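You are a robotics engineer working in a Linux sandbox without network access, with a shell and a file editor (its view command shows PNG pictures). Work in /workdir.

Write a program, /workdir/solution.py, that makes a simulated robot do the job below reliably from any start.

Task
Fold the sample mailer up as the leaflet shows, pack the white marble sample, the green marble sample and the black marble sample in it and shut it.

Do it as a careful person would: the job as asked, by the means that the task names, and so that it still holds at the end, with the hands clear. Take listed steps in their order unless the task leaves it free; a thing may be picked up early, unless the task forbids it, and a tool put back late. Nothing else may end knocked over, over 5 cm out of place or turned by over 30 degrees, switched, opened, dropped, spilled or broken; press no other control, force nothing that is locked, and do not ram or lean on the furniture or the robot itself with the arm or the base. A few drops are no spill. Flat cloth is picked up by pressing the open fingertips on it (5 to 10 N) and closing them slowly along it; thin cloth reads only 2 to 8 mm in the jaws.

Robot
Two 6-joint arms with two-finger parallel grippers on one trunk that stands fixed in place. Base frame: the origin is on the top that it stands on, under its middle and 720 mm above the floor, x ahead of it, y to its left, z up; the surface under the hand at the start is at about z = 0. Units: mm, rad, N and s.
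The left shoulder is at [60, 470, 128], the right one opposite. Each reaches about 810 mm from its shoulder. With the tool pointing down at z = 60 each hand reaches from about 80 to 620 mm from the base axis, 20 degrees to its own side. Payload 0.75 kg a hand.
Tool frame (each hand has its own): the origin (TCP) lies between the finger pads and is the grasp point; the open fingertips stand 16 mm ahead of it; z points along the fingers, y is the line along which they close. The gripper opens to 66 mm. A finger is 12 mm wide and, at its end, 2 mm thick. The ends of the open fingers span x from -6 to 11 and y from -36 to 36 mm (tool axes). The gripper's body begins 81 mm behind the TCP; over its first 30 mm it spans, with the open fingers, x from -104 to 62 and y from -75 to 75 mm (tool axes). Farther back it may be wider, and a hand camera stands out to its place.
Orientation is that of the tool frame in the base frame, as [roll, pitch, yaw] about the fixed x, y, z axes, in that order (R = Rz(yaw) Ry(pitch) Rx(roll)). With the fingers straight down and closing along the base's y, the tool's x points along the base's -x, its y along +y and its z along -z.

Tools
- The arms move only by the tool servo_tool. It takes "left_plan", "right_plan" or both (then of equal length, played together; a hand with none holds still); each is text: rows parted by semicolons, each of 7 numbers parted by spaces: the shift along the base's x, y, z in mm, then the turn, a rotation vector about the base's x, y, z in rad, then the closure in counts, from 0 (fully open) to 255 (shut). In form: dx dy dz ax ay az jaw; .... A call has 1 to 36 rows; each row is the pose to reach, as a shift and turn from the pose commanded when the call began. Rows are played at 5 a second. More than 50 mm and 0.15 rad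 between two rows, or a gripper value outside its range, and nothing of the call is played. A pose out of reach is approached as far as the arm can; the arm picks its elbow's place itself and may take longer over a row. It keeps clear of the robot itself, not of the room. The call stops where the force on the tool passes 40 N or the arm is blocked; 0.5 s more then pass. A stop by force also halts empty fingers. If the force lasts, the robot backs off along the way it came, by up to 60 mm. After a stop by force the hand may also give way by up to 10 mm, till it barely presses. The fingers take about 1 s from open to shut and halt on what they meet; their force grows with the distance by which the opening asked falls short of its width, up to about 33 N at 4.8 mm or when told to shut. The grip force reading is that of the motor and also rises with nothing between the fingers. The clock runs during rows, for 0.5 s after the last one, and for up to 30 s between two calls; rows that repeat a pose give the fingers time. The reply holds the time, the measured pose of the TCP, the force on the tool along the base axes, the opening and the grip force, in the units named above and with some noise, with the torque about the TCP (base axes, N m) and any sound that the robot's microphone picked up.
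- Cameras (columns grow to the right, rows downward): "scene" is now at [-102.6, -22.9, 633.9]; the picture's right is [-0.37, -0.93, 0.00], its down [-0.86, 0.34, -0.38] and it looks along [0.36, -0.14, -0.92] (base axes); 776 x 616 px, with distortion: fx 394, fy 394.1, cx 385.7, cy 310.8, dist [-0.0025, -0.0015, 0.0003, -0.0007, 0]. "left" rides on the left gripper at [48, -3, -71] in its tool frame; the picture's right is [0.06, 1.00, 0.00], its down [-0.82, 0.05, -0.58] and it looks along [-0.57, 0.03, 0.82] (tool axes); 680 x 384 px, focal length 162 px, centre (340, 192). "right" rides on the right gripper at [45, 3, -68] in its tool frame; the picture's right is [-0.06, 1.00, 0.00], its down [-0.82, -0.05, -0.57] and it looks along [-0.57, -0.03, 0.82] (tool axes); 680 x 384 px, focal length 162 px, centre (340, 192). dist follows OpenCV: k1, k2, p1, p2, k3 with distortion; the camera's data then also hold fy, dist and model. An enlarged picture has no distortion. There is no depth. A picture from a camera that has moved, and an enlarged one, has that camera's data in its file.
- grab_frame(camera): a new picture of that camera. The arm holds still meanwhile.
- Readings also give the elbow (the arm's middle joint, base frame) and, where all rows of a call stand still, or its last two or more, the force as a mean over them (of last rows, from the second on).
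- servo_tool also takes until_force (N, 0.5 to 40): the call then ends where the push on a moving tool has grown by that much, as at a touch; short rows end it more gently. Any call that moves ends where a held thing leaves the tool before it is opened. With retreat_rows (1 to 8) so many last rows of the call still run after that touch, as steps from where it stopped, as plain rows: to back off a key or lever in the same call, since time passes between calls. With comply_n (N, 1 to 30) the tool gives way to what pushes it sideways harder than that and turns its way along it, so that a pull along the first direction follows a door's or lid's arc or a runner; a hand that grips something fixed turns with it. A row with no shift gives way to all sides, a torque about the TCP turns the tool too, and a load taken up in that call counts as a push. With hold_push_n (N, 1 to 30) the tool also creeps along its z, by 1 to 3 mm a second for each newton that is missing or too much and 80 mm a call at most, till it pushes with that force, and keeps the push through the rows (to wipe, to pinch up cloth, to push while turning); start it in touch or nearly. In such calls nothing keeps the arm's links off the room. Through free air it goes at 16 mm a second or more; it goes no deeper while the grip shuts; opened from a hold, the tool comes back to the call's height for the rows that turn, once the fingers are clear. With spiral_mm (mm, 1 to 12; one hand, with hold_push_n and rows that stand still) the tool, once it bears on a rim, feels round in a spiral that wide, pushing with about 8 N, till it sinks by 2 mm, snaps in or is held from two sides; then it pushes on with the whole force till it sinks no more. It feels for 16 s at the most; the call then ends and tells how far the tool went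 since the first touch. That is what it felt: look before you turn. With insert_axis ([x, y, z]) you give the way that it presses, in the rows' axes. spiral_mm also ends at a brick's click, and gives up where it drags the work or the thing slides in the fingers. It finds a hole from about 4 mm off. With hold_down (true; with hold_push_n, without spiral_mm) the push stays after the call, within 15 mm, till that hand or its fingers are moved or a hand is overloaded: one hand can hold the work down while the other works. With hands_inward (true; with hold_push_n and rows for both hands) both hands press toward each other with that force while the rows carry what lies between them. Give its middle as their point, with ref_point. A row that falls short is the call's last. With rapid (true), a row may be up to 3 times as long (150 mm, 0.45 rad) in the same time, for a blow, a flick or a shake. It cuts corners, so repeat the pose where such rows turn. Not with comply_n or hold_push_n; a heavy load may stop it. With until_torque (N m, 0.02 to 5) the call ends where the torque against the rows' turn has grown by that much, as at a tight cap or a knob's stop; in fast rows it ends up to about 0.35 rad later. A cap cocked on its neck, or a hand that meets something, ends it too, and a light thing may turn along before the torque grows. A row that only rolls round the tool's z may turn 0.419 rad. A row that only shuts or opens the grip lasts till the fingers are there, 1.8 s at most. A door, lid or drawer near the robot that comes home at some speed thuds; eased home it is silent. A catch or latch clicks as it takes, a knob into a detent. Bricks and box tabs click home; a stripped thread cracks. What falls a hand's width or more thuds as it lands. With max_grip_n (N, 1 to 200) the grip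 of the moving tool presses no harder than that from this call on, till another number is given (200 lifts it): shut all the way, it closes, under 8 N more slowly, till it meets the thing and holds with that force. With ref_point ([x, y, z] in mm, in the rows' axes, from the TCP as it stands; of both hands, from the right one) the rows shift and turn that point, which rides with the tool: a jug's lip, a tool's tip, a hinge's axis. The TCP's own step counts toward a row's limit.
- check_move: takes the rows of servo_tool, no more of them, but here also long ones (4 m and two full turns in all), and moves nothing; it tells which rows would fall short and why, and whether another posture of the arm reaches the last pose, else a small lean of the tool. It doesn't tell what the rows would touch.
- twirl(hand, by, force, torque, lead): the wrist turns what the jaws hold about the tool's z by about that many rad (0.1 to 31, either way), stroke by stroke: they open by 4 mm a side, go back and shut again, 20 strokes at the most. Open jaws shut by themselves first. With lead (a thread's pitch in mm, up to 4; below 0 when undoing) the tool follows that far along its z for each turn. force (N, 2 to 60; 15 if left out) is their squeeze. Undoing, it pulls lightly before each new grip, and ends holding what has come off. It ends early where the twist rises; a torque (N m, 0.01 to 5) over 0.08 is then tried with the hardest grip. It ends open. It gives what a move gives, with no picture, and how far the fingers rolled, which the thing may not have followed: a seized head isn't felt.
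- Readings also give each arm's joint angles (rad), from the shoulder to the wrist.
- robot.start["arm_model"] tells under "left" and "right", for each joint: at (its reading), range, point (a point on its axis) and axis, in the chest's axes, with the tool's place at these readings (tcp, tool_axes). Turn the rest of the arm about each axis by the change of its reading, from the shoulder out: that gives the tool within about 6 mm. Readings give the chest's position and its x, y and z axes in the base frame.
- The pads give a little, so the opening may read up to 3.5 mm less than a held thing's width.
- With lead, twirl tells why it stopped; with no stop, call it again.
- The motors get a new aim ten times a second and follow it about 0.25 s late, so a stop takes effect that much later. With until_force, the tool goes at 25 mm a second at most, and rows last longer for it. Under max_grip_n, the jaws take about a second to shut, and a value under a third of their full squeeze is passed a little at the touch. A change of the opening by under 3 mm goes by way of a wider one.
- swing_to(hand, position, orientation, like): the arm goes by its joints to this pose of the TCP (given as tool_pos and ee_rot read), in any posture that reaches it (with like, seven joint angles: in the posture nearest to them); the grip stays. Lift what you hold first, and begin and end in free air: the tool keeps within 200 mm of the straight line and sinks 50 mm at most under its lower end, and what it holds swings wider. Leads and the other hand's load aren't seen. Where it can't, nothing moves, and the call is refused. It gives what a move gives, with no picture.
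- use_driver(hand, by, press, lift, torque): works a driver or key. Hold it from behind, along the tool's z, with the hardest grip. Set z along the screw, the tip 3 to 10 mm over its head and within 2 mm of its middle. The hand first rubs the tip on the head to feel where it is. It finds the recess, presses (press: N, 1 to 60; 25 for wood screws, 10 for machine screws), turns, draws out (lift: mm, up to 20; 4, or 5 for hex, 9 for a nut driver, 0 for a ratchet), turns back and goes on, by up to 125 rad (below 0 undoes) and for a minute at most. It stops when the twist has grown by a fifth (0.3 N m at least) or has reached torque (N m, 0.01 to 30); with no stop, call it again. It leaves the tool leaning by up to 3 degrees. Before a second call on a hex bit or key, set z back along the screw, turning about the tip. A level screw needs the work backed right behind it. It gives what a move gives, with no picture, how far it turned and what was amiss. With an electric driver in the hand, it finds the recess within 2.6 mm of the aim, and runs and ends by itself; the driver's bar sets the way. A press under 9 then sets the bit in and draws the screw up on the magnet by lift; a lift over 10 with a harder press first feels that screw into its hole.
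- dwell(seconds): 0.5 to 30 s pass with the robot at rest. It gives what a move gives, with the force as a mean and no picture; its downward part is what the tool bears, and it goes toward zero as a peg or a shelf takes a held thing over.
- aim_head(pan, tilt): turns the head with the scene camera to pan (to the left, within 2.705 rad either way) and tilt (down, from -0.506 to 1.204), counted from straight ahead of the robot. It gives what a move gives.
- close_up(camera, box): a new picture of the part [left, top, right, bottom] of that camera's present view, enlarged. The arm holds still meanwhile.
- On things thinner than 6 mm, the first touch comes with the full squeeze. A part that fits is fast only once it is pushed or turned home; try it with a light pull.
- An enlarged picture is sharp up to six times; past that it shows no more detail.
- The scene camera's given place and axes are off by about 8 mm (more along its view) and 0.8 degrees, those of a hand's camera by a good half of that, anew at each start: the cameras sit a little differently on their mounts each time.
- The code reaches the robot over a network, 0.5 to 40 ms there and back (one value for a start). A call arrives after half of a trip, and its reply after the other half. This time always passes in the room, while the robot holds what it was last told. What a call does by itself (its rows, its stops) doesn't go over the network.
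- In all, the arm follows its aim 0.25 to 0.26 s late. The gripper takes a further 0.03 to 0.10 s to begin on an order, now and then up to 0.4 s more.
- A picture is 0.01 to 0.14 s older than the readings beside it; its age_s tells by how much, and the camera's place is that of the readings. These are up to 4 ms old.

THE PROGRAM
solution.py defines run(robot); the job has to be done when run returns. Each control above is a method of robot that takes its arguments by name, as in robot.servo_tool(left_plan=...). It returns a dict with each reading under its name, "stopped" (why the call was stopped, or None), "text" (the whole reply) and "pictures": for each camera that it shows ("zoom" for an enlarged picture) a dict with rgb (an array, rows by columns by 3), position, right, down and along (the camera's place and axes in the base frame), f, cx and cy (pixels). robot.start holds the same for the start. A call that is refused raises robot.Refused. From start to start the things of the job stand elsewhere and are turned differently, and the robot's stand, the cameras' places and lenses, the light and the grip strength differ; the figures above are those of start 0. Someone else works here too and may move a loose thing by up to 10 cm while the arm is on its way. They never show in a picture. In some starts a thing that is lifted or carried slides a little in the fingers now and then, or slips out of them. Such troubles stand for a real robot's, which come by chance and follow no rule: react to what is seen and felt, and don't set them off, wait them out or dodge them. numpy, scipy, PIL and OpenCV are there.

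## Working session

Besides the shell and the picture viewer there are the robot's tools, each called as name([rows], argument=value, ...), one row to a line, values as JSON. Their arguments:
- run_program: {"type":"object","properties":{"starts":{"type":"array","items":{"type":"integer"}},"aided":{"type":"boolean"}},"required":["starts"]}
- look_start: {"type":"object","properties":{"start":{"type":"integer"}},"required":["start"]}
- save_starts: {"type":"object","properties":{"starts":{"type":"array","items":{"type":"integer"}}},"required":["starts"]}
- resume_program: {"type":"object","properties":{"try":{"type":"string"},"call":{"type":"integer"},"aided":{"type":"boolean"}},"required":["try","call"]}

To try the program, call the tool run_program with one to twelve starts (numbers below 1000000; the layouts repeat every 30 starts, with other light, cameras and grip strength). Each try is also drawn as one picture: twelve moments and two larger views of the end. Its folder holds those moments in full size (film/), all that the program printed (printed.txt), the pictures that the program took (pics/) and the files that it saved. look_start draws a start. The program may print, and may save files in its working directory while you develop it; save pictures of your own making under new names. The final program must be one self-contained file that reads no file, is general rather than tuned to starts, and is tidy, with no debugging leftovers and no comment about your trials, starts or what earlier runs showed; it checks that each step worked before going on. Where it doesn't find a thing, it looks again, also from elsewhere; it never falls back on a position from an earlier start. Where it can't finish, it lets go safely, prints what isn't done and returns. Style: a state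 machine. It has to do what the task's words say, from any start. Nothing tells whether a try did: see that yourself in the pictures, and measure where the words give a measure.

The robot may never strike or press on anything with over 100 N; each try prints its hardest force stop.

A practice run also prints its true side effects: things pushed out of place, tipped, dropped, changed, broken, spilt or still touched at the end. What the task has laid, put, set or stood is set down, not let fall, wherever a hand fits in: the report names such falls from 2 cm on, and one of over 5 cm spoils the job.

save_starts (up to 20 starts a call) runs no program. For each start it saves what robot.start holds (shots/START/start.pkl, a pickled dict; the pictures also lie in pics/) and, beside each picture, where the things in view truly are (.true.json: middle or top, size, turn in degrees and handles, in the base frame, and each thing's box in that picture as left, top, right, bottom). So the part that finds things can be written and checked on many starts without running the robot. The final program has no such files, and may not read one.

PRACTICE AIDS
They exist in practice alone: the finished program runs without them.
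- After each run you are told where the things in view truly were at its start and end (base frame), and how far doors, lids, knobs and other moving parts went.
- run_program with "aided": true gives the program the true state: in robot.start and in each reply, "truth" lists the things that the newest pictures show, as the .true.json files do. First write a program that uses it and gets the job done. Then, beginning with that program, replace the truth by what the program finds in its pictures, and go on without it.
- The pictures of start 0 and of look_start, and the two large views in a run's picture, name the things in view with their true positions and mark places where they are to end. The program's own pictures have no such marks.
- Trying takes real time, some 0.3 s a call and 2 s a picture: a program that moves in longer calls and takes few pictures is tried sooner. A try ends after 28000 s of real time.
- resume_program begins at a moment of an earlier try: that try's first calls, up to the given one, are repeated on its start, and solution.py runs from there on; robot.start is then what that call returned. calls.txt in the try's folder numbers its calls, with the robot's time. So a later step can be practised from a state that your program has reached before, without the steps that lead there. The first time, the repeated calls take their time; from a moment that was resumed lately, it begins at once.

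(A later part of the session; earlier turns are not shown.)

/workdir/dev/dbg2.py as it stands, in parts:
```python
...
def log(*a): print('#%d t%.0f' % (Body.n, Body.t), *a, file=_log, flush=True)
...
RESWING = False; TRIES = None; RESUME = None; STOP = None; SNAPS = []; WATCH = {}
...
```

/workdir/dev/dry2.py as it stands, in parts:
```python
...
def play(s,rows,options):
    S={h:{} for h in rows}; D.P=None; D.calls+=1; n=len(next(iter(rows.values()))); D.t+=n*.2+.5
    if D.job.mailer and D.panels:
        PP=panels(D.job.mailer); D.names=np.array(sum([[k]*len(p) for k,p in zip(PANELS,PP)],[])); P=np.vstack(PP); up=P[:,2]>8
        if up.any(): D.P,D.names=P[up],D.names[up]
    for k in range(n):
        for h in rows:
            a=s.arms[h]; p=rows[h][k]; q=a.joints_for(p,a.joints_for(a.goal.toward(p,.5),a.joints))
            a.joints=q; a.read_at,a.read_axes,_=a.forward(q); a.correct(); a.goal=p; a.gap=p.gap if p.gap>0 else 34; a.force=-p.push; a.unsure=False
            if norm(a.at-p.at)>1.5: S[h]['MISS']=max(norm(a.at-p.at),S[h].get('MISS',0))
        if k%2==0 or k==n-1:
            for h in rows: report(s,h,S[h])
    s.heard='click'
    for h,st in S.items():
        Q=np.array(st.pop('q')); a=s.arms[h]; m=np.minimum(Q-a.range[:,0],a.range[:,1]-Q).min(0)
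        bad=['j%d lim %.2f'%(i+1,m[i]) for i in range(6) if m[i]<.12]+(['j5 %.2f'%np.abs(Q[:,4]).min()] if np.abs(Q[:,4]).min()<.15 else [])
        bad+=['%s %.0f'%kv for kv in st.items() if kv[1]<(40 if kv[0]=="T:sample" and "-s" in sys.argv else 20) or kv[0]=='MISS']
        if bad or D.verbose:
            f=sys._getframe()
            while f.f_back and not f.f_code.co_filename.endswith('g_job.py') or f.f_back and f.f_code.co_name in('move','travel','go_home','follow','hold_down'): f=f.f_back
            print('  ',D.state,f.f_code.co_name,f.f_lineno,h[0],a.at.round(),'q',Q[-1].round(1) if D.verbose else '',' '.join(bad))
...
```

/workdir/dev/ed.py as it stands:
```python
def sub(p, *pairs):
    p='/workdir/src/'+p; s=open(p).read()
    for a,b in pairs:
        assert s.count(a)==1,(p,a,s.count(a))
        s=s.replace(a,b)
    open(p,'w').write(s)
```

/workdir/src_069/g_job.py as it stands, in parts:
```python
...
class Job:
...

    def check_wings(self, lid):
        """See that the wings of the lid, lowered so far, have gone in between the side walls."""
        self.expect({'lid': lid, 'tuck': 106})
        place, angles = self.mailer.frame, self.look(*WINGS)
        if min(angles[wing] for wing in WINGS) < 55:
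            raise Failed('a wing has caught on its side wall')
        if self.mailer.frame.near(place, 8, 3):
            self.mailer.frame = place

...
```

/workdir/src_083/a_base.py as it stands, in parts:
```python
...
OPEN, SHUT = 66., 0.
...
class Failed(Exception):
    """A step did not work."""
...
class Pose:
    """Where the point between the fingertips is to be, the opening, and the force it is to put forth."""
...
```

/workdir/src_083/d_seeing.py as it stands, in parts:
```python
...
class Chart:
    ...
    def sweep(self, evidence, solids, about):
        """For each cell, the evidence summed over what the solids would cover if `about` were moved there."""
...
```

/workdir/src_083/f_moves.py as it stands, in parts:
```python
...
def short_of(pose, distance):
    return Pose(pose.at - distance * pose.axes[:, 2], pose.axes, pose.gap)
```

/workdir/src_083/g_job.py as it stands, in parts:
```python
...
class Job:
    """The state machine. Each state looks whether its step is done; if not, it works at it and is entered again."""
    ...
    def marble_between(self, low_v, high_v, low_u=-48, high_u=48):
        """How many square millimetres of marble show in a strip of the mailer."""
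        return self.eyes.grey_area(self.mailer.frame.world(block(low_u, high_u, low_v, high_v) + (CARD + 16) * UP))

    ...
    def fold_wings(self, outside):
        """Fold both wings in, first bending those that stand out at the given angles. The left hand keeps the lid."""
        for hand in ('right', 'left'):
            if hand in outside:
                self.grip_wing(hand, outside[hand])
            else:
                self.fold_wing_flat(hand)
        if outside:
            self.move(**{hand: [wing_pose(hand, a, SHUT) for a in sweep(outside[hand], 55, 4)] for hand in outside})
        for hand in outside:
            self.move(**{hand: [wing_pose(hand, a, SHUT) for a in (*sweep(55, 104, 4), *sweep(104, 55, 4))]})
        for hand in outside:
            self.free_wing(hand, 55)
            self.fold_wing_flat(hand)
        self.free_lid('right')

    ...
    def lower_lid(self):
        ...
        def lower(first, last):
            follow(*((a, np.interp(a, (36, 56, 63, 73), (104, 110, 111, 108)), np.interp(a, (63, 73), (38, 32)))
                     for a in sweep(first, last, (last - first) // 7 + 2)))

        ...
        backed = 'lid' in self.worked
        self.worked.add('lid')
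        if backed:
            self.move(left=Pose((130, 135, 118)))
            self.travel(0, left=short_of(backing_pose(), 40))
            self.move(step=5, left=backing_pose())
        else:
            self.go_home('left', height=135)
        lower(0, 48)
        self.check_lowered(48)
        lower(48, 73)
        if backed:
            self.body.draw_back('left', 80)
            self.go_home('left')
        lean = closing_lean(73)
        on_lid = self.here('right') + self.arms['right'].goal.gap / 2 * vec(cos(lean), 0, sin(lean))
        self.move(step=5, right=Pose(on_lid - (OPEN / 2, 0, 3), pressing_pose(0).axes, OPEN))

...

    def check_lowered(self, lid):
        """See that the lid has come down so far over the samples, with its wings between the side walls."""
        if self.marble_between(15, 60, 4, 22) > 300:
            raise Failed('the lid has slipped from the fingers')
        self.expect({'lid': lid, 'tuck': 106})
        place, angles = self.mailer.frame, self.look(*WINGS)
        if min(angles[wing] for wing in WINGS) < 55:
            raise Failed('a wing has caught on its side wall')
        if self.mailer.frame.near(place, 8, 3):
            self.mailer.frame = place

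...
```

```bash
cd /workdir/dev; cat > /tmp/e3.py <<'E'
from ed import sub
sub('g_job.py',
("""*sweep(104, 55, 4))]})
""","""*sweep(104, 55, 4))]})
            self.check_pinch(hand, 'wing')
"""),
("""        lower(0, 48)
        self.check_lowered(48)
""","""        self.check_wings(0)
        lower(0, 48)
        if self.marble_between(15, 60, 4, 22) > 300:
            raise Failed('the lid has slipped from the fingers')
        self.check_wings(48)
"""),
('''    def check_lowered(self, lid):
        """See that the lid has come down so far over the samples, with its wings between the side walls."""
        if self.marble_between(15, 60, 4, 22) > 300:
            raise Failed('the lid has slipped from the fingers')
''','''    def check_wings(self, lid):
        """See that both wings are folded in between the side walls, while the lid is held lowered so far."""
'''),
("raise Failed('a wing has caught on its side wall')","raise Failed('a wing stands out over its side wall')"))
E
PYTHONPATH=. python3 /tmp/e3.py; cat > r1.py <<'E'
RESUME = ('077_start200', 548); RESWING = True
N = [0]; _fw = Job.fold_wings; _wp = wing_pose; _cpi = Job.check_pinch
def fold_wings(s, outside):
    N[0] += 1; log('fold_wings', N[0], outside); _fw(s, outside)
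def wing_pose(hand, a, gap):
    if hand == 'left' and gap == 0 and a > 56 and N[0] in (1, 2):
        Job.lost = True
    if hand == 'left' and gap == 0 and getattr(Job, 'lost', False):
        p = _wp(hand, 55, gap); return short_of(p, 60)
    return _wp(hand, a, gap)
def check_pinch(s, hand, what):
    lost = getattr(Job, 'lost', False)
    if hand == 'left': Job.lost = False
    if not (lost and N[0] == 2): _cpi(s, hand, what)
_fr = Job.free_wing
def free_wing(s, hand, a):
    if not (hand == 'left' and N[0] == 2): _fr(s, hand, a)
Job.fold_wings = fold_wings; Job.check_pinch = check_pinch; Job.free_wing = free_wing
E
cd ..; ./mk dbg2.py r1.py
```

```text
(no output)
```

```bash
cd /workdir/dev; cat > r1.py <<'E'
RESUME = ('077_start200', 548); RESWING = True
N = [0]; _fw = Job.fold_wings; _cpi = Job.check_pinch; _mv = Job.move; _fr = Job.free_wing; LOST = [False]
def fold_wings(s, outside):
    N[0] += 1; LOST[0] = False; log('fold_wings', N[0], outside); _fw(s, outside)
def move(s, **k):
    if sys._getframe(1).f_code.co_name == 'fold_wings' and list(k) == ['left'] and len(k['left']) == 8 and N[0] < 3:
        _fr(s, 'left', 55); _mv(s, linger=4, left=Pose(gap=SHUT)); LOST[0] = True; log('forced loss')
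    else: _mv(s, **k)
def check_pinch(s, hand, what):
    if not (LOST[0] and N[0] == 2): _cpi(s, hand, what)
def free_wing(s, hand, a):
    if not (hand == 'left' and LOST[0]): _fr(s, hand, a)
Job.fold_wings = fold_wings; Job.check_pinch = check_pinch; Job.free_wing = free_wing; Job.move = move
E
cd ..; ./mk dbg2.py r1.py
```

```text
(no output)
```

resume_program(try="077_start200", call=553, aided=true)

```text
start 200: the program ran to its end; ended at 1504 s after 344 calls; force stops 0; side effects: none; picture: runs/085_start200/film.png
truly, at the start (base frame, mm): sample mailer middle [69.0, -249.0, 2.0], turned -60.0 degrees; marble sample middle [228.0, 51.0, 8.0], turned 114.0 degrees; sample mailer inside top [72.0, -247.0, 3.0], turned -60.0 degrees; marble sample middle [354.0, -76.0, 8.0], turned -54.0 degrees; marble sample middle [344.0, 34.0, 8.0], turned 149.0 degrees; tumbler barrel middle [415.0, 425.0, 50.0], turned -90.0 degrees; thumb nut middle [395.0, 315.0, 8.0], turned 90.0 degrees; barrel lid middle [295.0, 315.0, 13.0], turned -90.0 degrees; tumbler frame middle [365.0, 663.0, 48.0], turned -90.0 degrees; leaflet middle [628.0, 640.0, 133.0], turned -90.0 degrees; sample mailer right lid wing middle [266.0, -250.0, 2.0], turned to 0.0 degrees (shut 90.0, open 0.0); leaflet middle [561.0, -257.0, 133.0], turned -83.0 degrees; sample mailer right back ear middle [196.0, -303.0, 2.0], turned to 0.0 degrees (shut 90.0, open 0.0); sample mailer right inner wall middle [159.0, -407.0, 2.0], turned to 0.0 degrees (shut 90.0, open 0.0); sample mailer right wall top middle [143.0, -379.0, 2.0], turned to 0.0 degrees (shut 90.0, open 0.0); sample mailer right outer wall middle [127.0, -351.0, 2.0], turned to -0.0 degrees (shut 90.0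, open 0.0)
truly, at the end (base frame, mm): sample mailer middle [334.0, -182.0, 2.0], turned -2.0 degrees; marble sample middle [370.0, -185.0, 11.0], turned 82.0 degrees; sample mailer inside top [334.0, -178.0, 3.0], turned -2.0 degrees; marble sample middle [292.0, -181.0, 11.0], turned -91.0 degrees; marble sample middle [331.0, -183.0, 11.0], turned -93.0 degrees; barrel lid middle [295.0, 315.0, 13.0], turned -90.0 degrees; tumbler barrel middle [415.0, 425.0, 50.0], turned -90.0 degrees; bearing block middle [240.0, 585.0, 14.0], turned -93.0 degrees; thumb nut middle [395.0, 315.0, 8.0], turned 90.0 degrees; sample mailer front wall middle [332.0, -239.0, 30.0], turned to 89.0 degrees (shut 90.0, open 0.0); sample mailer tuck flap middle [335.0, -139.0, 187.0], turned to 44.2 degrees (shut 90.0, open 0.0); sample mailer left front ear middle [248.0, -211.0, 30.0], turned to 89.5 degrees (shut 90.0, open 0.0); sample mailer left wall top middle [248.0, -179.0, 60.0], turned to 80.0 degrees (shut 90.0, open 0.0); bearing block middle [240.0, 645.0, 14.0], turned -80.0 degrees; sample mailer left inner wall middle [252.0, -179.0, 32.0], turned to 99.2 degrees (shut 90.0, open 0.0); sample mailer left outer wall middle [245.0, -179.0, 31.0], turned to 89.6 degrees (shut 90.0, open 0.0)
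truly, parts that move: sample mailer right lid wing turns from 90 (shut) to 0 (open) degrees: 0 at the start, -2.9 to 110.8 on the way, 60.3 at the end; sample mailer right back ear turns from 90 (shut) to 0 (open) degrees: 0 at the start, 0 to 89.6 on the way, 89.5 at the end; sample mailer right inner wall turns from 90 (shut) to 0 (open) degrees: 0 at the start, 0 to 96.9 on the way, 96.9 at the end; sample mailer right wall top turns from 90 (shut) to 0 (open) degrees: 0 at the start, 0 to 82.4 on the way, 82.4 at the end; sample mailer right outer wall turns from 90 (shut) to 0 (open) degrees: -0 at the start, -0 to 89.5 on the way, 89.5 at the end; sample mailer left lid wing turns from 90 (shut) to 0 (open) degrees: 0.2 at the start, -11.8 to 54.9 on the way, 14.1 at the end; sample mailer left wall top turns from 90 (shut) to 0 (open) degrees: 80 at the start, 80 to 80 on the way, 80 at the end; sample mailer left outer wall turns from 90 (shut) to 0 (open) degrees: 89.6 at the start, 89.6 to 89.6 on the way, 89.6 at the end
Not done: shutting the lid (a hand was stopped: the left hand fell short).
```

```bash
cd /workdir; D=$(ls -d runs/*_start200 | tail -1); sed -n '/STATE tuck_flap/,$p' $D/log.txt | cut -c1-200
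```

```text
#688 t1136 STATE tuck_flap cpu 13
#689 t1136   look (209.8 -1.0 1.7) bare 0 l=0 t=-0 lw=-0 rw=-1
#689 t1136      true (210.0 2.0 2.0) low=90 lwt=80
#707 t1175 STATE tuck_flap cpu 14
#708 t1175   look (206.4 -2.1 1.8) bare 0 l=-8 t=48 lw=-4 rw=-4
#708 t1175      true (206.0 1.0 2.0) low=90 lwt=80 rlw=1
#708 t1175 STATE lid cpu 15
#709 t1175   look (206.2 -2.2 1.9) bare 0 l=-8 t=49 lw=-5 rw=-3
#709 t1175      true (206.0 1.0 2.0) low=90 lwt=80 rlw=1
#709 t1175 fold_wings 1 {'right': np.float64(-3.0055556501311096), 'left': np.float64(-5.022487259627424)}
#721 t1205 forced loss
#721 t1205 FAILED check_pinch:1312<fold_wings:1886<lid:1864 the left hand has no hold on the wing
#731 t1219 STATE lid cpu 16
#732 t1219   look (202.9 -3.7 2.2) bare 6 l=-7 t=45 lw=27 rw=49
#732 t1219      true (203.0 0.0 2.0) lbe=90 llw=29 low=90 lwt=80 rlw=50
#732 t1219 fold_wings 2 {'right': np.float64(49.312163491148105), 'left': np.float64(27.189239120057117)}
#746 t1247 forced loss
#767 t1297   look (266.3 21.9 2.1) bare 5 lw=9 rw=61
#767 t1297      true (235.0 24.0 3.0) bw=83 fw=89 l=-9 llw=1 lwt=80 rbe=90 riw=97 rlw=61 row=90 rwt=82 tf=82
#767 t1297 FAILED check_wings:1956<lower_lid:1927<lid:1865 a wing stands out over its side wall
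#772 t1306 STATE lid cpu 18
#773 t1306   grey 5726
#774 t1306   look (235.6 20.0 3.1) bare 33 l=-14 t=101 lw=2 rw=62
#774 t1306      true (235.0 23.0 3.0) lbe=90 lfe=90 liw=99 llw=1 low=90 lwt=80
#783 t1326 STATE lid cpu 19
#784 t1326   grey 7886
#785 t1326   look (215.4 0.6 -0.1) bare 2 l=-13 t=101 lw=-2 rw=62
#785 t1326      true (215.0 4.0 0.0) llw=1 low=90 lwt=80 rlw=61
#785 t1326 fold_wings 3 {'left': np.float64(-1.7506842283896282)}
#818 t1400   look (271.4 -56.0 -12.9) bare 5317 lw=91 rw=43
#818 t1400      true (299.0 -112.0 65.0) bw=83 fw=89 l=-26 lbe=90 liw=99 llw=7 low=90 lwt=80 rbe=90 rlw=60 tf=44
#820 t1400   look (286.5 -63.9 -41.8) bare 1684 lw=52 rw=57
#820 t1400      true (299.0 -112.0 65.0) bw=83 fw=89 l=-26 lbe=90 liw=99 llw=7 low=90 lwt=80 rbe=90 rlw=60 tf=44
#824 t1403   look (286.3 -63.2 -37.2) bare 1681 lw=48 rw=53
#824 t1403      true (299.0 -112.0 65.0) bw=83 fw=89 l=-26 lbe=90 liw=99 llw=7 low=90 lwt=80 rbe=90 rlw=60 tf=44
#828 t1406   look (288.8 -64.5 -43.5) bare 1891 lw=53 rw=60
#828 t1406      true (299.0 -112.0 65.0) bw=83 fw=89 l=-26 lbe=90 liw=99 llw=7 low=90 lwt=80 rbe=90 rlw=60 tf=44
#829 t1406 FAILED look:1300<check_wings:1954<lower_lid:1927<lid:1865 the mailer is not to be seen
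#839 t1422 STATE lid cpu 24
#842 t1423   grey 104
#843 t1423   look (281.5 -58.7 -2.2) bare 4717 l=14 t=-15 lw=76 rw=50
#843 t1423      true (299.0 -112.0 65.0) fw=89 rfe=90 riw=97 row=90 rwt=82
#845 t1423   look (317.5 -82.9 52.5) bare 388 l=-12 t=105 lw=33 rw=73
#845 t1423      true (299.0 -112.0 65.0) fw=89 rfe=90 riw=97 row=90 rwt=82
#851 t1435   look (300.0 -110.9 66.3) bare 0 l=-35 t=46
#851 t1435      true (299.0 -112.0 65.0) bw=83 fw=89 l=-26 lbe=90 liw=99 llw=7 low=90 lwt=80 rlw=60 rwt=82 tf=44
#860 t1459 FAILED check_pinch:1312<grip_front_wall:1662<recentre:1650<lid:1863 the left hand has no hold on the front wall
#866 t1472 STATE lid cpu 27
#867 t1472   grey 22
#868 t1472   look (344.3 -193.4 65.0) bare 2978 l=34 t=5 lw=30 rw=5
#868 t1472      true (334.0 -182.0 88.0) fw=89 liw=99 low=90 lwt=80 rfe=90 tf=44
#870 t1472   look (461.4 -214.6 -134.5) bare 1273 l=86 t=40 lw=41 rw=50
#870 t1472      true (334.0 -182.0 88.0) fw=89 liw=99 low=90 lwt=80 rfe=90 tf=44
#871 t1477 !! look_from_side:1962<lid:1851 left hand out of reach, approached as far as the arm can: row 11 (row 11: joint 5 at its end (1 is at the shoulder); short by 14.0 mm and 0.035 rad)
#871 t1477 FAILED look_from_side:1962<lid:1851 a hand was stopped: the left hand fell short
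#873 t1479 !! let_go:1283 left hand out of reach, approached as far as the arm can: row 1 (row 1: joint 5 at its end (1 is at the shoulder); short by 22.0 mm and 0.017 rad)
#873 t1479 FAILED let_go:1283 a hand was stopped: the left hand fell short
#876 t1484 STATE lid cpu 29
#877 t1484   grey 2066
#878 t1484   look (443.0 -224.8 -117.8) bare 1150 l=84 t=31 lw=58 rw=30
#878 t1484      true (334.0 -182.0 88.0) fw=89 liw=99 low=90 lwt=80 rfe=90 tf=44
#879 t1487 !! look_from_side:1962<lid:1851 left hand out of reach, approached as far as the arm can: row 9 (row 9: joint 5 at its end (1 is at the shoulder); short by 6.0 mm and 0.017 rad)
#879 t1487 FAILED look_from_side:1962<lid:1851 a hand was stopped: the left hand fell short
#881 t1489 !! let_go:1283 left hand out of reach, approached as far as the arm can: row 1 (row 1: joint 5 at its end (1 is at the shoulder); short by 12.0 mm and 0.017 rad)
#881 t1489 FAILED let_go:1283 a hand was stopped: the left hand fell short
#884 t1494 STATE lid cpu 30
#885 t1494   grey 2560
#886 t1494   look (441.6 -216.0 -111.4) bare 742 l=82 t=47 lw=55 rw=25
#886 t1494      true (334.0 -182.0 88.0) fw=89 liw=99 low=90 lwt=80 rfe=90 tf=44
#887 t1497 !! look_from_side:1962<lid:1851 left hand out of reach, approached as far as the arm can: row 9 (row 9: joint 5 at its end (1 is at the shoulder); short by 6.0 mm and 0.017 rad)
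#887 t1497 FAILED look_from_side:1962<lid:1851 a hand was stopped: the left hand fell short
#889 t1499 !! let_go:1283 left hand out of reach, approached as far as the arm can: row 2 (row 2: joint 5 at its end (1 is at the shoulder); short by 22.0 mm and 0.017 rad)
#889 t1499 FAILED let_go:1283 a hand was stopped: the left hand fell short
#892 t1504 END cpu 31
#892 t1504      true (334.0 -182.0 88.0) fw=89 liw=99 low=90 lwt=80 rfe=90 tf=44
#892 t1504 [('(370.0 -185.0 82.0)', 11.0, 0, (np.float64(-2.0), np.float64(-36.0))), ('(292.0 -181.0 -91.0)', 11.0, 0, (np.float64(-0.0), np.float64(42.0))), ('(331.0 -183.0 -93.0)', 11.0, 0, (np.floa
```

```bash
cd /workdir && cp solution_083.py.bak solution.py && wc solution.py && diff -r src src_083; ls runs | tail -20
```

```text
 1967 11349 97419 solution.py
diff -r src/g_job.py src_083/g_job.py
689d688
<             self.check_pinch(hand, 'wing')
730d728
<         self.check_wings(0)
732,734c730
<         if self.marble_between(15, 60, 4, 22) > 300:
<             raise Failed('the lid has slipped from the fingers')
<         self.check_wings(48)
---
>         self.check_lowered(48)
754,755c750,753
<     def check_wings(self, lid):
<         """See that both wings are folded in between the side walls, while the lid is held lowered so far."""
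---
>     def check_lowered(self, lid):
>         """See that the lid has come down so far over the samples, with its wings between the side walls."""
>         if self.marble_between(15, 60, 4, 22) > 300:
>             raise Failed('the lid has slipped from the fingers')
759c757
<             raise Failed('a wing stands out over its side wall')
---
>             raise Failed('a wing has caught on its side wall')
077_start196
077_start197
077_start200
079_start200
080_start200
081_start200
082_start200
083_start203
083_start204
083_start205
083_start206
083_start207
083_start209
083_start214
083_start219
083_start225
083_start227
083_start230
083_start232
085_start200
```

```bash
cd /workdir && cat src/g_job.py
```

```text
# ---------------------------------------------------------------- the job

COLOURS = ('white', 'green', 'black')
PLACES_IN_MAILER = (-27, 27, 0)
EARS = [hand + end for hand in HANDS for end in (' front ear', ' back ear')]
WINGS = [hand + ' wing' for hand in HANDS]
SWINGS = {'front': (0, 88), 'back': (0, 96), 'lid': (-20, 96), 'tuck': (-8, 100), 'ear': (-24, 96), 'wing': (0, 108),
          'outer': (0, 92), 'top': (0, 92), 'inner': (0, 100)}
SIGHTS = [((40, 110, 90), 0, -90, -90), ((30, 20, 70), 5, -10, -90), ((-20, 30, 70), 40, 0, -90),
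          ((85, 60, 70), 35, 30, -150), ((35, 30, 90), 30, -90, -90), ((10, 20, 70), 35, -130, -30),
          ((70, 20, 70), 40, -180, -90), ((110, 10, 90), 10, -150, 0), ((50, 130, 60), 40, -30, -90)]


def all_but(samples, colour):
    return [frame for name, frame in samples.items() if name != colour]


class Job:
    """The state machine. Each state looks whether its step is done; if not, it works at it and is entered again."""

    def __init__(self, robot):
        self.body = Body(robot)
        self.arms, self.eyes = self.body.arms, Eyes(self.body)
        self.mailer = self.room = self.wall_place = self.side_place = self.carried = None
        self.calibrated, self.worked, self.clicked = set(), set(), set()
        self.spots, self.packed, self.packing, self.filled, self.lid_down = [], [], None, 0., False
        self.states = [(self.survey, 3, 'finding the mailer and the samples'),
                       (self.clear_table, 18, 'making room for the mailer'),
                       (self.fetch_blank, 9, 'sliding the blank between the arms'),
                       (self.calibrate_arms, 4, 'calibrating the arms'),
                       (self.find_room, 3, 'choosing where to fold'),
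                       (self.fetch_blank, 5, 'sliding the blank to that place'),
                       (self.front_wall, 9, 'raising the front wall'),
                       (self.back_wall, 7, 'raising the back wall'),
                       (self.turn_mailer, 5, 'turning the mailer square'),
                       (self.ears, 8, 'folding the ears in'),
                       (self.side_walls, 7, 'rolling and locking the side walls'),
                       (self.pack, 12, 'packing the samples'),
                       (self.close_up_samples, 4, 'pushing the samples together'),
                       (self.tuck_flap, 3, 'bending the tuck flap'),
                       (self.lid, 7, 'shutting the lid')]

    def run(self):
        for index, (state, tries, _) in enumerate(self.states):
            trouble = 'it did not take'
            for _ in range(tries + 1):
                try:
                    if state():
                        break
                except Failed as failure:
                    trouble = failure
                    self.let_go()
            else:
                self.let_go()
                print('Not done: %s (%s).' % ('; '.join(step[2] for step in self.states[index:]), trouble))
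                return
        print('The mailer is folded, packed and shut.')

    # ------------------------------------------------------------ helpers

    def move(self, **manner):
        self.body.move(self.mailer.frame, **manner)

    def travel(self, height, **poses):
        self.body.travel(self.mailer.frame, height, **poses)

    def here(self, hand):
        return self.mailer.frame.local(self.arms[hand].goal.at)

    def go_home(self, *hands, height=120):
        self.body.travel(height=height, exact=False, **{hand: HOME[hand] for hand in hands or HANDS})

    def let_go(self):
        """Put back what is carried, open the fingers and take the hands away."""
        for hand, arm in self.arms.items():
            steps = [lambda: self.body.move(linger=2, squeeze=200, **{hand: Pose(arm.at, gap=min(OPEN, arm.gap + 18))}),
                     lambda: self.body.draw_back(hand, 60),
                     lambda: self.body.move(**{hand: Pose((*arm.at[:2], max(arm.at[2], 130)))}),
                     lambda: self.go_home(hand, height=160), lambda: self.body.swing(hand, HOME[hand])]
            if self.carried and self.carried[0] == hand:
                steps.insert(0, lambda: self.set_down(*self.carried, 95))
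            for step in steps if norm(arm.at - HOME[hand].at) > 30 else []:
                try:
                    step()
                except Failed:
                    continue
        self.carried = None

    def look(self, *creases):
        """Find the mailer and the angles of the named creases, and return all its angles."""
        creases = {name: SWINGS[name.split()[-1]] for name in creases}
        mailer = self.mailer
        for pan in (0, *Eyes.PANS):
            around = mailer.frame.world(block(-150, 290, -235, 235))
            mailer, bare = fit_mailer(self.eyes.close_chart(np.vstack([around, *mailer.solids()]), 1.25, pan),
                                      mailer, creases, 4)
            if bare < 1500:
                self.mailer = mailer
                return mailer.angles
            mailer = search_mailer(self.eyes.overview(pan), self.mailer, range(-180, 180, 6))
        raise Failed('the mailer is not to be seen')

    def look_by_hand(self, hand, creases):
        """Measure creases that do not show from above with a hand's camera, from where that hand is."""
        around = self.mailer.frame.world(block(-260, 260, -520, 160) * (1, SIDE[hand], 1))
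        self.mailer.angles = fit_mailer(self.eyes.hand_chart(hand, around, 2), self.mailer, creases)[0].angles

    def expect(self, angles):
        self.mailer.angles.update(angles)

    def check_pinch(self, hand, what):
        if not 1 < self.arms[hand].gap < 6:
            raise Failed('the %s hand has no hold on the %s' % (hand, what))

    def hold_down(self, hand, u, v, axes, force, height=70):
        """Press the mailer to the table with the shut fingertips."""
        self.travel(height, **{hand: Pose((u, v, CARD + 12), axes, SHUT)})
        self.move(step=5, **{hand: Pose((u, v, CARD + 3))})
        self.body.touch_down(hand)
        self.body.press(hand, force)

    def release(self, hand):
        """Leave a hold made by hold_down."""
        self.body.lift(6, hand)
        self.body.draw_back(hand, 30)

    def slide(self, goal, grips, axes):
        """Slide the mailer to the goal under shut fingertips."""
        start = self.mailer.frame
        self.travel(70, **{hand: Pose(grip + 18 * UP, axes(hand, start), SHUT) for hand, grip in grips.items()})
        self.body.touch_down(*grips)
        steps = 1 + int(max(norm(goal.world(grip) - start.world(grip)) for grip in grips.values()) / 35)
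        for frame in between(start, goal, steps)[1:]:
            self.mailer.frame = frame
            self.body.rub(9, **{hand: Pose(frame.world(grip), frame.axes @ axes(hand, frame))
                                for hand, grip in grips.items()})
        self.body.lift(20, *grips)

    # ------------------------------------------------------------ samples

    def look_closely(self, hand, colour, frame, within):
        """Where the hand's camera finds the sample that should lie at the frame."""
        chart = self.eyes.hand_chart(hand, frame.world(block(-85, 85, -85, 85)), 1.5)
        for fit, found, seen in find_samples(chart, 5, 0 if hand in self.calibrated else 6):
            seen = Frame(seen.x, seen.y, frame.yaw + wrap(seen.yaw - frame.yaw, 180))
            if fit > (.62 if found == colour else .8) and seen.near(frame, within, 20):
                return seen
        raise Failed('the %s sample is not where it was seen' % colour)

    def pick(self, hand, colour, frame, grip, others):
        """Take up a sample, looking at it twice on the way down."""
        body, arm = self.body, self.arms[hand]
        around = Pose(grip.at, grip.axes, opening_for(frame, others))
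        body.travel(frame, 70, exact=False, **{hand: short_of(around, 58)})
        seen = self.look_closely(hand, colour, frame, 50)
        if hand not in self.calibrated and not seen.near(frame, 12):
            self.go_home(hand)
            if self.eyes.samples([colour])[colour].near(frame, 5):
                arm.adopt(frame.origin - seen.origin)
            raise Failed('the cameras do not agree on the %s sample' % colour)
        body.move(seen, step=12, **{hand: above(grip, 26)})
        frame = self.look_closely(hand, colour, seen, 12)
        body.move(frame, **{hand: above(grip, 22)})
        body.settle(hand, within=2)
        body.move(frame, step=6, **{hand: above(grip, 2)})
        body.touch_down(hand)
        body.lift(4, hand)
        body.move(linger=5, **{hand: Pose(gap=SHUT)})
        if not 29 < arm.gap < 38:
            raise Failed('the fingers missed the %s sample' % colour)
        self.carried = hand, frame, grip

    def check_hold(self, hand):
        if self.arms[hand].gap < 25:
            self.carried = None
            raise Failed('the sample slipped out of the fingers')

    def set_down(self, hand, frame, grip, height, gap=50):
        """Carry the sample over the height to the frame, set it down by touch and open the fingers."""
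        self.check_hold(hand)
        self.body.travel(frame, height, exact=False, **{hand: above(grip, height - grip.at[2])})
        self.check_hold(hand)
        self.body.move(frame, step=14, **{hand: above(grip, 12)})
        self.body.settle(hand)
        self.check_hold(hand)
        self.body.touch_down(hand)
        self.body.move(linger=3, **{hand: [Pose(self.arms[hand].at), Pose(gap=gap)]})
        self.carried = None
        self.body.move(step=14, **{hand: Pose(self.arms[hand].goal.at + 24 * UP)})

    def parked(self, frame):
        return any(frame.near(spot, 35) and abs(wrap(frame.yaw - spot.yaw, 180)) < 25 for spot in self.spots)

    def strain(self, hand, frame, grip):
        pose = grip.after(HOME[hand], frame)
        return max(self.room.strain(self.arms[hand], each) for each in (pose, short_of(pose, 58)))

    def park(self, colour, samples):
        """Move a sample to a free parking spot or, if the left hand cannot do that, into the left hand's reach."""
        others = all_but(samples, colour)
        spot = max(self.spots, key=lambda each: min([45] + [norm(each.origin - other.origin) for other in others]))
        choices = []
        for hand, frame, pitch, along, bank in holds_on(samples[colour]):
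            taking, grip = sample_grip(pitch, along, bank), sample_grip(pitch, along)
            clear_of_mount = pitch > -10
            to_spot = hand == 'left' and clear_of_mount and self.strain(hand, spot, grip) < 10
            cost = self.strain(hand, frame, taking) + .3 * abs(pitch - 3) + .8 * abs(bank) + 14 * (not to_spot)
            choices.append((cost, hand, frame, taking, grip, to_spot))
        _, hand, frame, taking, grip, to_spot = min(choices, key=lambda choice: choice[0])
        self.pick(hand, colour, frame, taking, others)
        if not to_spot:
            spot = min((self.room.middle(others).moved((0, 0, frame.yaw + yaw)) for yaw in range(-60, 61, 20)),
                       key=lambda each: self.strain(hand, each, grip) + .1 * abs(each.yaw - frame.yaw))
        elif not any(frame.near(each, 120) for each in self.spots):
            self.body.travel(Frame(190, 170, spot.yaw), 42, exact=False, **{hand: above(grip, 37)})
        self.set_down(hand, spot, grip, 42)
        self.go_home(hand)

    # ------------------------------------------------------------ states

    def survey(self):
        for hand in HANDS:
            self.body.swing(hand, HOME[hand])
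        chart = self.eyes.overview()
        self.mailer = fit_mailer(chart, search_mailer(chart, Mailer(Frame()), range(-180, 180, 6)), {})[0]
        self.mailer.frame = self.eyes.level(self.mailer.frame) or self.mailer.frame
        self.look()
        self.find_room()
        self.spots = self.room.parking()
        return True

    def find_room(self):
        """Chart what else is on the table, and choose the places for the folding."""
        chart = self.eyes.overview()
        to_move = [frame.world(SAMPLE) for frame in self.eyes.samples(COLOURS).values() if not self.parked(frame)]
        self.room = Room(chart, self.mailer.solids() + to_move, self.arms)
        self.wall_place = self.room.place_for(ROOM_FOR_WALLS, Frame(200, 0, 38),
                                              (range(-16, 17, 8), range(-48, 9, 8), (-4, 0, 4)))
        self.side_place = self.room.place_for(ROOM_FOR_SIDES, Frame(215, 0, 0),
                                              (range(-20, 21, 5), range(-30, 21, 10), [0]))
        return True

    def clear_table(self):
        samples = self.eyes.samples(COLOURS)
        waiting = [colour for colour in COLOURS if not self.parked(samples[colour])]
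        if waiting:
            self.park(max(waiting, key=lambda colour: (opening_for(samples[colour], all_but(samples, colour)),
                                                       samples[colour].y)), samples)
        return not waiting

    def fetch_blank(self):
        self.look()
        if self.mailer.frame.near(self.wall_place, 10, 4):
            return True
        goal = self.room.way_for_blank(self.arms, self.mailer.frame, self.wall_place)
        grips = grips_for(self.arms, self.mailer.frame, goal)
        if not grips:
            raise Failed('the blank is out of reach')
        self.slide(goal, grips, lambda hand, frame: frame.axes.T @ DOWN)
        self.go_home(*grips, height=60)

    def calibrate_arms(self):
        """Show each hand's camera the flat blank from several poses, and learn the arm's errors from that."""
        self.look()
        blank = self.eyes.level(self.mailer.frame)
        if not blank:
            raise Failed('the edges of the blank are not to be seen')
        for hand in [hand for hand in HANDS if hand not in self.calibrated]:
            arm, sightings, miss = self.arms[hand], [], np.inf
            for at, lean, roll, toward in SIGHTS:
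                pose = Pose(beside(hand, *at), from_side(hand, lean, roll, toward), OPEN)
                self.body.move(step=45, turn_step=7, linger=1,
                               **{hand: self.body.route(hand, Frame(blank.x, blank.y), pose, 0)})
                picture = self.body.picture(hand)
                view, agree = place_camera(hand_view(arm, picture), blank)
                if agree > 70:
                    sightings.append(sighting(arm, View(picture), view))
                    miss = calibrate(arm, sightings)
                    arm.goal = Pose(arm.at, arm.axes, OPEN)
            self.go_home(hand, height=90)
            if len(sightings) < 6 or miss > 1.5:
                raise Failed('the %s camera\'s views of the blank do not agree' % hand)
            self.calibrated.add(hand)
        common = np.mean([arm.shift for arm in self.arms.values()], 0) * (1, 1, 0)
        for part in (self.eyes, *self.arms.values()):
            part.adopt(-common)
        self.mailer.frame = blank.moved(-common)
< truncated lines 290-480 >
...ose(angle, 60, aside=110)})
        self.move(step=15, **{hand: pose(angle, 60)})
        self.move(linger=3, **{hand: [pose(angle, gap) for gap in (45, 30, 20, 10, 0)]})
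        self.check_pinch(hand, 'tuck flap')
        self.move(**{hand: pose(angle, SHUT, 6)})
        self.expect({'back': 86})
        for _ in range(4):
            before = self.mailer.frame
            self.move(step=5, linger=1, **{hand: pose(90, SHUT, 8)})
            self.look('back', OTHER[hand] + ' outer')
            if self.mailer.frame.near(before, 5):
                break

    def free_tuck_flap(self, hand):
        self.move(linger=1, **{hand: [Pose(gap=gap) for gap in (0, 6, 10, 15, 22, 36, 50)]})
        self.move(**{hand: [Pose(self.here(hand) + beside(hand, u, 110, z)) for u, z in ((0, 0), (-80, -60))]})

    def raise_side(self, hand):
        """Tip the mailer a little by its front wall, slip a finger under the side flap and raise that."""
        holder, length = OTHER[hand], EDGE_V - WALL_V
        lever = Lever(self.body, self.mailer.frame, hand, Crease(-30, SIDE[hand] * WALL_V, -90 * SIDE[hand]),
                      from_side(hand, 56, 0), brace=0)
        level = Pose(self.here(holder), from_side(holder, 16, 90))
        pivot, tilt = beside(holder, 0, WALL_V, 0), rot_x(6 * SIDE[hand])
        self.travel(60, **{hand: lever.pose(length + 14, 4)})
        self.move(turn_step=2, linger=1, **{holder: Pose(pivot + tilt @ (level.at - pivot), tilt @ level.axes)})
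        lever.follow([(length - 18, 4)], step=8)
        self.move(turn_step=3, **{holder: level})
        self.body.press(holder, 12)
        lever.follow([(np.interp(a, (4, 32), (length - 18, 64)), a, 0, 1) for a in sweep(4, 88, 12)], step=8)
        self.body.wait(3)
        lever.follow([(64, a) for a in (70, 55, 40, 30)] + [(length + 20, 28)], step=14)
        self.expect({hand + ' outer': 44})

    def roll_side(self, hand, curled):
        """Push the raised side upright and roll its inner half over the ears. It may be curled from a former try."""
        crease = Crease(0, WALL_V, -90)
        if curled:
            way = [straddle(hand, *crease.point(radius, a, -3)[1:] + OPEN * vec(-cos(27), sin(27)), 27, OPEN)
                   for a, radius in ((36, 80), (42, 54), (55, 52), (65, 50), (78, 46), (88, 42))]
            self.travel(90, **{hand: way[0]})
            self.move(step=8, **{hand: way})
        else:
            stages = ((15, 140, SHUT), (18, 120, SHUT), (35, 115, SHUT), (50, 110, 20), (65, 106, 45),
                      (80, 106, OPEN), (90, 106, OPEN))
            self.travel(70, **{hand: straddle(hand, 235, 70, 20, SHUT)})
            self.move(step=14, **{hand: [straddle(hand, *crease.point(radius, a, -3)[1:], 22, gap)
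                                         for a, radius, gap in stages]})
        self.move(step=8, **{hand: [rolling_pose(hand, a) for a in range(100 if curled else 10, 131, 10)]})

    def lock_side(self, hand):
        """Pinch the rolled wall together and stroke its inner half down until its tabs click home."""
        def pinch(z, gap, force=0):
            return Pose(beside(hand, -15, 85, z), from_side(hand, 0, 180), gap, -force * UP)

        self.move(step=8, **{hand: [rolling_pose(hand, a) for a in sweep(130, 160, 8)]})
        self.body.heard = ''
        for _ in range(10):
            self.move(step=2, linger=5, squeeze=18, **{hand: pinch(20, SHUT)})
            self.move(linger=1, **{hand: pinch(20, 16)})
            self.move(linger=4, squeeze=7, **{hand: pinch(20, SHUT)})
            self.move(step=2, linger=1, **{hand: [pinch(19, SHUT, 6), pinch(16, SHUT, 10)]})
            self.move(linger=3, **{hand: pinch(18, 20)})
            if 'click' in self.body.heard:
                self.clicked.add(hand)
                break
            if self.arms[hand].unsure:
                self.arms[hand].reckon_told()
        self.move(linger=1, squeeze=200, **{hand: pinch(18, 32)})
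        self.move(**{hand: pinch(80, 32)})
        self.expect({hand + ' outer': 90, hand + ' top': 82, hand + ' inner': 98, 'front': 88,
                     hand + ' front ear': 90, hand + ' back ear': 90})

    def marble_between(self, low_v, high_v, low_u=-48, high_u=48):
        """How many square millimetres of marble show in a strip of the mailer."""
        return self.eyes.grey_area(self.mailer.frame.world(block(low_u, high_u, low_v, high_v) + (CARD + 16) * UP))

    def pack(self):
        """Lay two samples in, push them apart, and lay the third between them."""
        self.look('back')
        filled = self.marble_between(-76, 76)
        if self.packing and filled > self.filled + 900:
            self.packed.append(self.packing)
        self.packing, self.filled = None, filled
        waiting = [colour for colour in COLOURS if colour not in self.packed]
        if not waiting:
            return True
        if self.recentre():
            return False
        samples, colour = self.eyes.samples(waiting), waiting[0]
        if not self.parked(samples[colour]):
            return self.park(colour, samples)
        frame, grip = leftward(samples[colour]), sample_grip()
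        self.pick('left', colour, frame, grip, all_but(samples, colour))
        self.packing = colour
        self.body.travel(frame, 42, exact=False, left=Pose((-80, 0, 42), grip.axes))
        self.check_hold('left')
        self.travel(42, exact=False, left=Pose((-10, 160, 42), grip.axes))
        place = Frame(*self.mailer.frame.world((3, PLACES_IN_MAILER[len(self.packed)], 0))[:2], self.mailer.frame.yaw)
        self.set_down('left', place, above(grip, CARD), 82, 41)
        if len(self.packed) == 1:
            self.move(linger=3, left=Pose((1, 0, 30), gap=SHUT))
            self.move(step=8, linger=2, left=[Pose((2, 0, 9))] + [Pose(gap=gap) for gap in (15, 25, 35, 43, 50)])
            self.move(linger=1, left=Pose(gap=42))
        self.move(left=Pose(self.here('left') * (0, 1, 0) + (-8, 0, 90)))
        self.go_home('left')

    def close_up_samples(self):
        """Push the outer samples to the middle one, so that the lid's wings find room beside them."""
        self.look('back')
        if 'samples' in self.worked and max(self.marble_between(62, 77), self.marble_between(-77, -62)) < 200:
            return True
        for side, v in (1, 60), (-1, 56):
            stages = (0, 73, 26), (0, 73, 14), (0, v, 14), (0, v + 1, 30)
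            self.travel(85, left=nudging_pose(side, -10, 66, 40))
            self.move(step=5, left=[nudging_pose(side, *stage) for stage in stages])
            self.move(left=nudging_pose(side, -10, 50, 85))
        self.worked.add('samples')
        self.go_home('left')

    def at_lid(self, pose):
        """A pose at the upright lid, carried over to the lid as it leans."""
        back, lid = self.mailer.angles['back'], self.mailer.angles['lid']
        hinge, lean = vec(LID_AT, 0, RIM_Z), rot_y(90 - back - lid)
        return Pose(hinge + (RIM_Z * cos(back), 0, 0) + lean @ (pose.at - hinge), lean @ pose.axes, pose.gap)

    def grip_wing(self, hand, angle):
        """Pinch a wing, and set the lid upright by it."""
        around = self.at_lid(wing_pose(hand, angle, 44))
        self.travel(170, **{hand: short_of(around, 50)})
        self.move(step=12, **{hand: around})
        self.move(step=2, linger=4, **{hand: wing_pose(hand, angle, SHUT)})
        self.check_pinch(hand, 'wing')
        self.expect({'back': 90, 'lid': 0})

    def free_wing(self, hand, angle):
        self.move(linger=3, **{hand: wing_pose(hand, angle, 24)})
        self.body.draw_back(hand, 60)

    def pinch_flap(self, pose, aside):
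        self.travel(190, left=Pose(pose.at + (0, aside, 0), pose.axes, 50))
        self.move(step=15, left=pose)
        self.move(linger=4, left=Pose(gap=SHUT))
        self.check_pinch('left', 'tuck flap')

    def bend_flap(self, first, last, lean):
        """Bend the pinched tuck flap of the upright lid, and let it go where it comes to rest."""
        self.move(step=6, left=[flap_pose(0, a, lean) for a in sweep(first, last, 10)])
        self.move(left=[flap_pose(0, a, lean) for a in sweep(last, 60, 3)])
        self.move(linger=3, left=Pose(gap=24))
        self.move(left=Pose(self.here('left') + (0, 95, 0)))
        self.expect({'lid': 0, 'tuck': 47})

    def tuck_flap(self):
        """Break the tuck flap's crease while the other hand holds the lid by a wing."""
        angles = self.look('lid', 'tuck', *WINGS)
        if angles['tuck'] > 33:
            return True
        if self.recentre():
            return False
        wing, tuck = max(angles['right wing'], 0), max(angles['tuck'] - 5, 0)
        self.grip_wing('right', wing)
        self.pinch_flap(flap_pose(0, tuck, 80), 85)
        self.bend_flap(tuck, 105, 80)
        self.free_wing('right', wing)
        self.go_home(height=170)

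    def lid(self):
        """Fold the wings in, bring the lid down with its tuck flap inside the front wall, and press it home."""
        covered = 'lid' in self.worked and self.marble_between(-76, 76) < 4000
        if self.mailer.angles['lid'] > 35 and not covered:
            self.expect({'lid': 15, 'tuck': 47})
        angles = self.look('lid', 'tuck', *WINGS)
        if covered or angles['lid'] > 35:
            angles = self.look_from_side()
        lowered = angles['back'] + angles['lid'] - 90
        outside = {hand: angles[hand + ' wing'] for hand in ('right', 'left') if angles[hand + ' wing'] < 55}
        if lowered > 63 and outside:
            raise Failed('a wing is outside the mailer')
        if lowered > 73 and self.lid_down:
            return True
        if lowered > (55 if angles['tuck'] > 75 else 63) and not outside:
            self.travel(130, right=pressing_pose(100))
            self.press_lid()
        elif lowered > 35:
            self.reopen_lid(lowered, angles['tuck'])
        elif lowered > 12 or not self.recentre():
            self.fold_wings(outside)
            self.lower_lid()
            self.press_lid()

    def reopen_lid(self, lid, tuck):
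        """Raise a lid that stands ajar by its tuck flap, and bend it back so far that it stays upright."""
        self.pinch_flap(flap_pose(lid, tuck, 100), 40)
        self.move(step=6, left=[flap_pose(a, tuck, 100) for a in (*sweep(lid, -38, 12), *sweep(-38, 0, 5))])
        self.bend_flap(tuck, 88, 100)
        self.go_home('left', height=170)

    def fold_wings(self, outside):
        """Fold both wings in, first bending those that stand out at the given angles. The left hand keeps the lid."""
        for hand in ('right', 'left'):
            if hand in outside:
                self.grip_wing(hand, outside[hand])
            else:
                self.fold_wing_flat(hand)
        if outside:
            self.move(**{hand: [wing_pose(hand, a, SHUT) for a in sweep(outside[hand], 55, 4)] for hand in outside})
        for hand in outside:
            self.move(**{hand: [wing_pose(hand, a, SHUT) for a in (*sweep(55, 104, 4), *sweep(104, 55, 4))]})
            self.check_pinch(hand, 'wing')
        for hand in outside:
            self.free_wing(hand, 55)
            self.fold_wing_flat(hand)
        self.free_lid('right')

    def fold_wing_flat(self, hand):
        """Slide the open fingers over the lid's edge, so that they fold its wing nearly flat against it."""
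        self.travel(135, **{hand: self.at_lid(fork_pose(hand, 50, 135, 40))})
        self.move(step=8, **{hand: self.at_lid(fork_pose(hand, 50, 45, 40))})
        self.move(step=2, linger=5, **{hand: fork_pose(hand, 53, 45, 12)})
        self.expect({'back': 90, 'lid': 0, hand + ' wing': 94})

    def free_lid(self, hand):
        """Open the fingers only as they draw back, lest the wing's edge wedge against them."""
        self.move(step=3, **{hand: [fork_pose(hand, *stage) for stage in ((51, 47, 26), (50, 56, 30), (48, 66, 44))]})
        self.move(step=10, **{hand: fork_pose(hand, 48, 135, 44)})

    def lower_lid(self):
        """Catch the lid and its tuck flap between the right hand's fingers and steer the flap into the mailer.

        A lid that has been down before resists too little to keep the mailer from sliding: the left hand backs it.
        """
        def follow(*stages):
            self.move(step=6, right=[closing_pose(*stage) for stage in stages])

        def lower(first, last):
            follow(*((a, np.interp(a, (36, 56, 63, 73), (104, 110, 111, 108)), np.interp(a, (63, 73), (38, 32)))
                     for a in sweep(first, last, (last - first) // 7 + 2)))

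        self.travel(215, right=above(closing_pose(0, 42, 32, 16), 12))
        follow((0, 42, 32, 16), (0, 65, 34, 8), (0, 85, 36, 4), (0, 100, 38, 2))
        self.free_lid('left')
        backed = 'lid' in self.worked
        self.worked.add('lid')
        if backed:
            self.move(left=Pose((130, 135, 118)))
            self.travel(0, left=short_of(backing_pose(), 40))
            self.move(step=5, left=backing_pose())
        else:
            self.go_home('left', height=135)
        self.check_wings(0)
        lower(0, 48)
        if self.marble_between(15, 60, 4, 22) > 300:
            raise Failed('the lid has slipped from the fingers')
        self.check_wings(48)
        lower(48, 73)
        if backed:
            self.body.draw_back('left', 80)
            self.go_home('left')
        lean = closing_lean(73)
        on_lid = self.here('right') + self.arms['right'].goal.gap / 2 * vec(cos(lean), 0, sin(lean))
        self.move(step=5, right=Pose(on_lid - (OPEN / 2, 0, 3), pressing_pose(0).axes, OPEN))

    def press_lid(self):
        """Press the lid home with one fingertip, and feel whether it goes down to the rim."""
        self.lid_down = False
        self.move(step=5, right=[pressing_pose(68, 3), pressing_pose(62, 5)])
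        self.body.wait(8)
        self.lid_down = self.arms['right'].at[2] < RIM_Z + 5
        self.move(step=4, right=pressing_pose(85))
        self.move(right=Pose((-53, -60, 150)))
        self.expect({'lid': 180 - self.mailer.angles['back'], 'tuck': 88})
        self.go_home('right', height=150)

    def check_wings(self, lid):
        """See that both wings are folded in between the side walls, while the lid is held lowered so far."""
        self.expect({'lid': lid, 'tuck': 106})
        place, angles = self.mailer.frame, self.look(*WINGS)
        if min(angles[wing] for wing in WINGS) < 55:
            raise Failed('a wing stands out over its side wall')
        if self.mailer.frame.near(place, 8, 3):
            self.mailer.frame = place

    def look_from_side(self):
        """Measure a lowered lid with the left hand's camera; from above, shut and ajar look alike."""
        self.travel(170, left=Pose((0, 170, 170), from_side('left', 60, 90), OPEN))
        self.look_by_hand('left', {'lid': (32, 100), 'tuck': (16, 100)})
        self.go_home('left', height=170)
        return self.mailer.angles


def run(robot):
    Job(robot).run()
```

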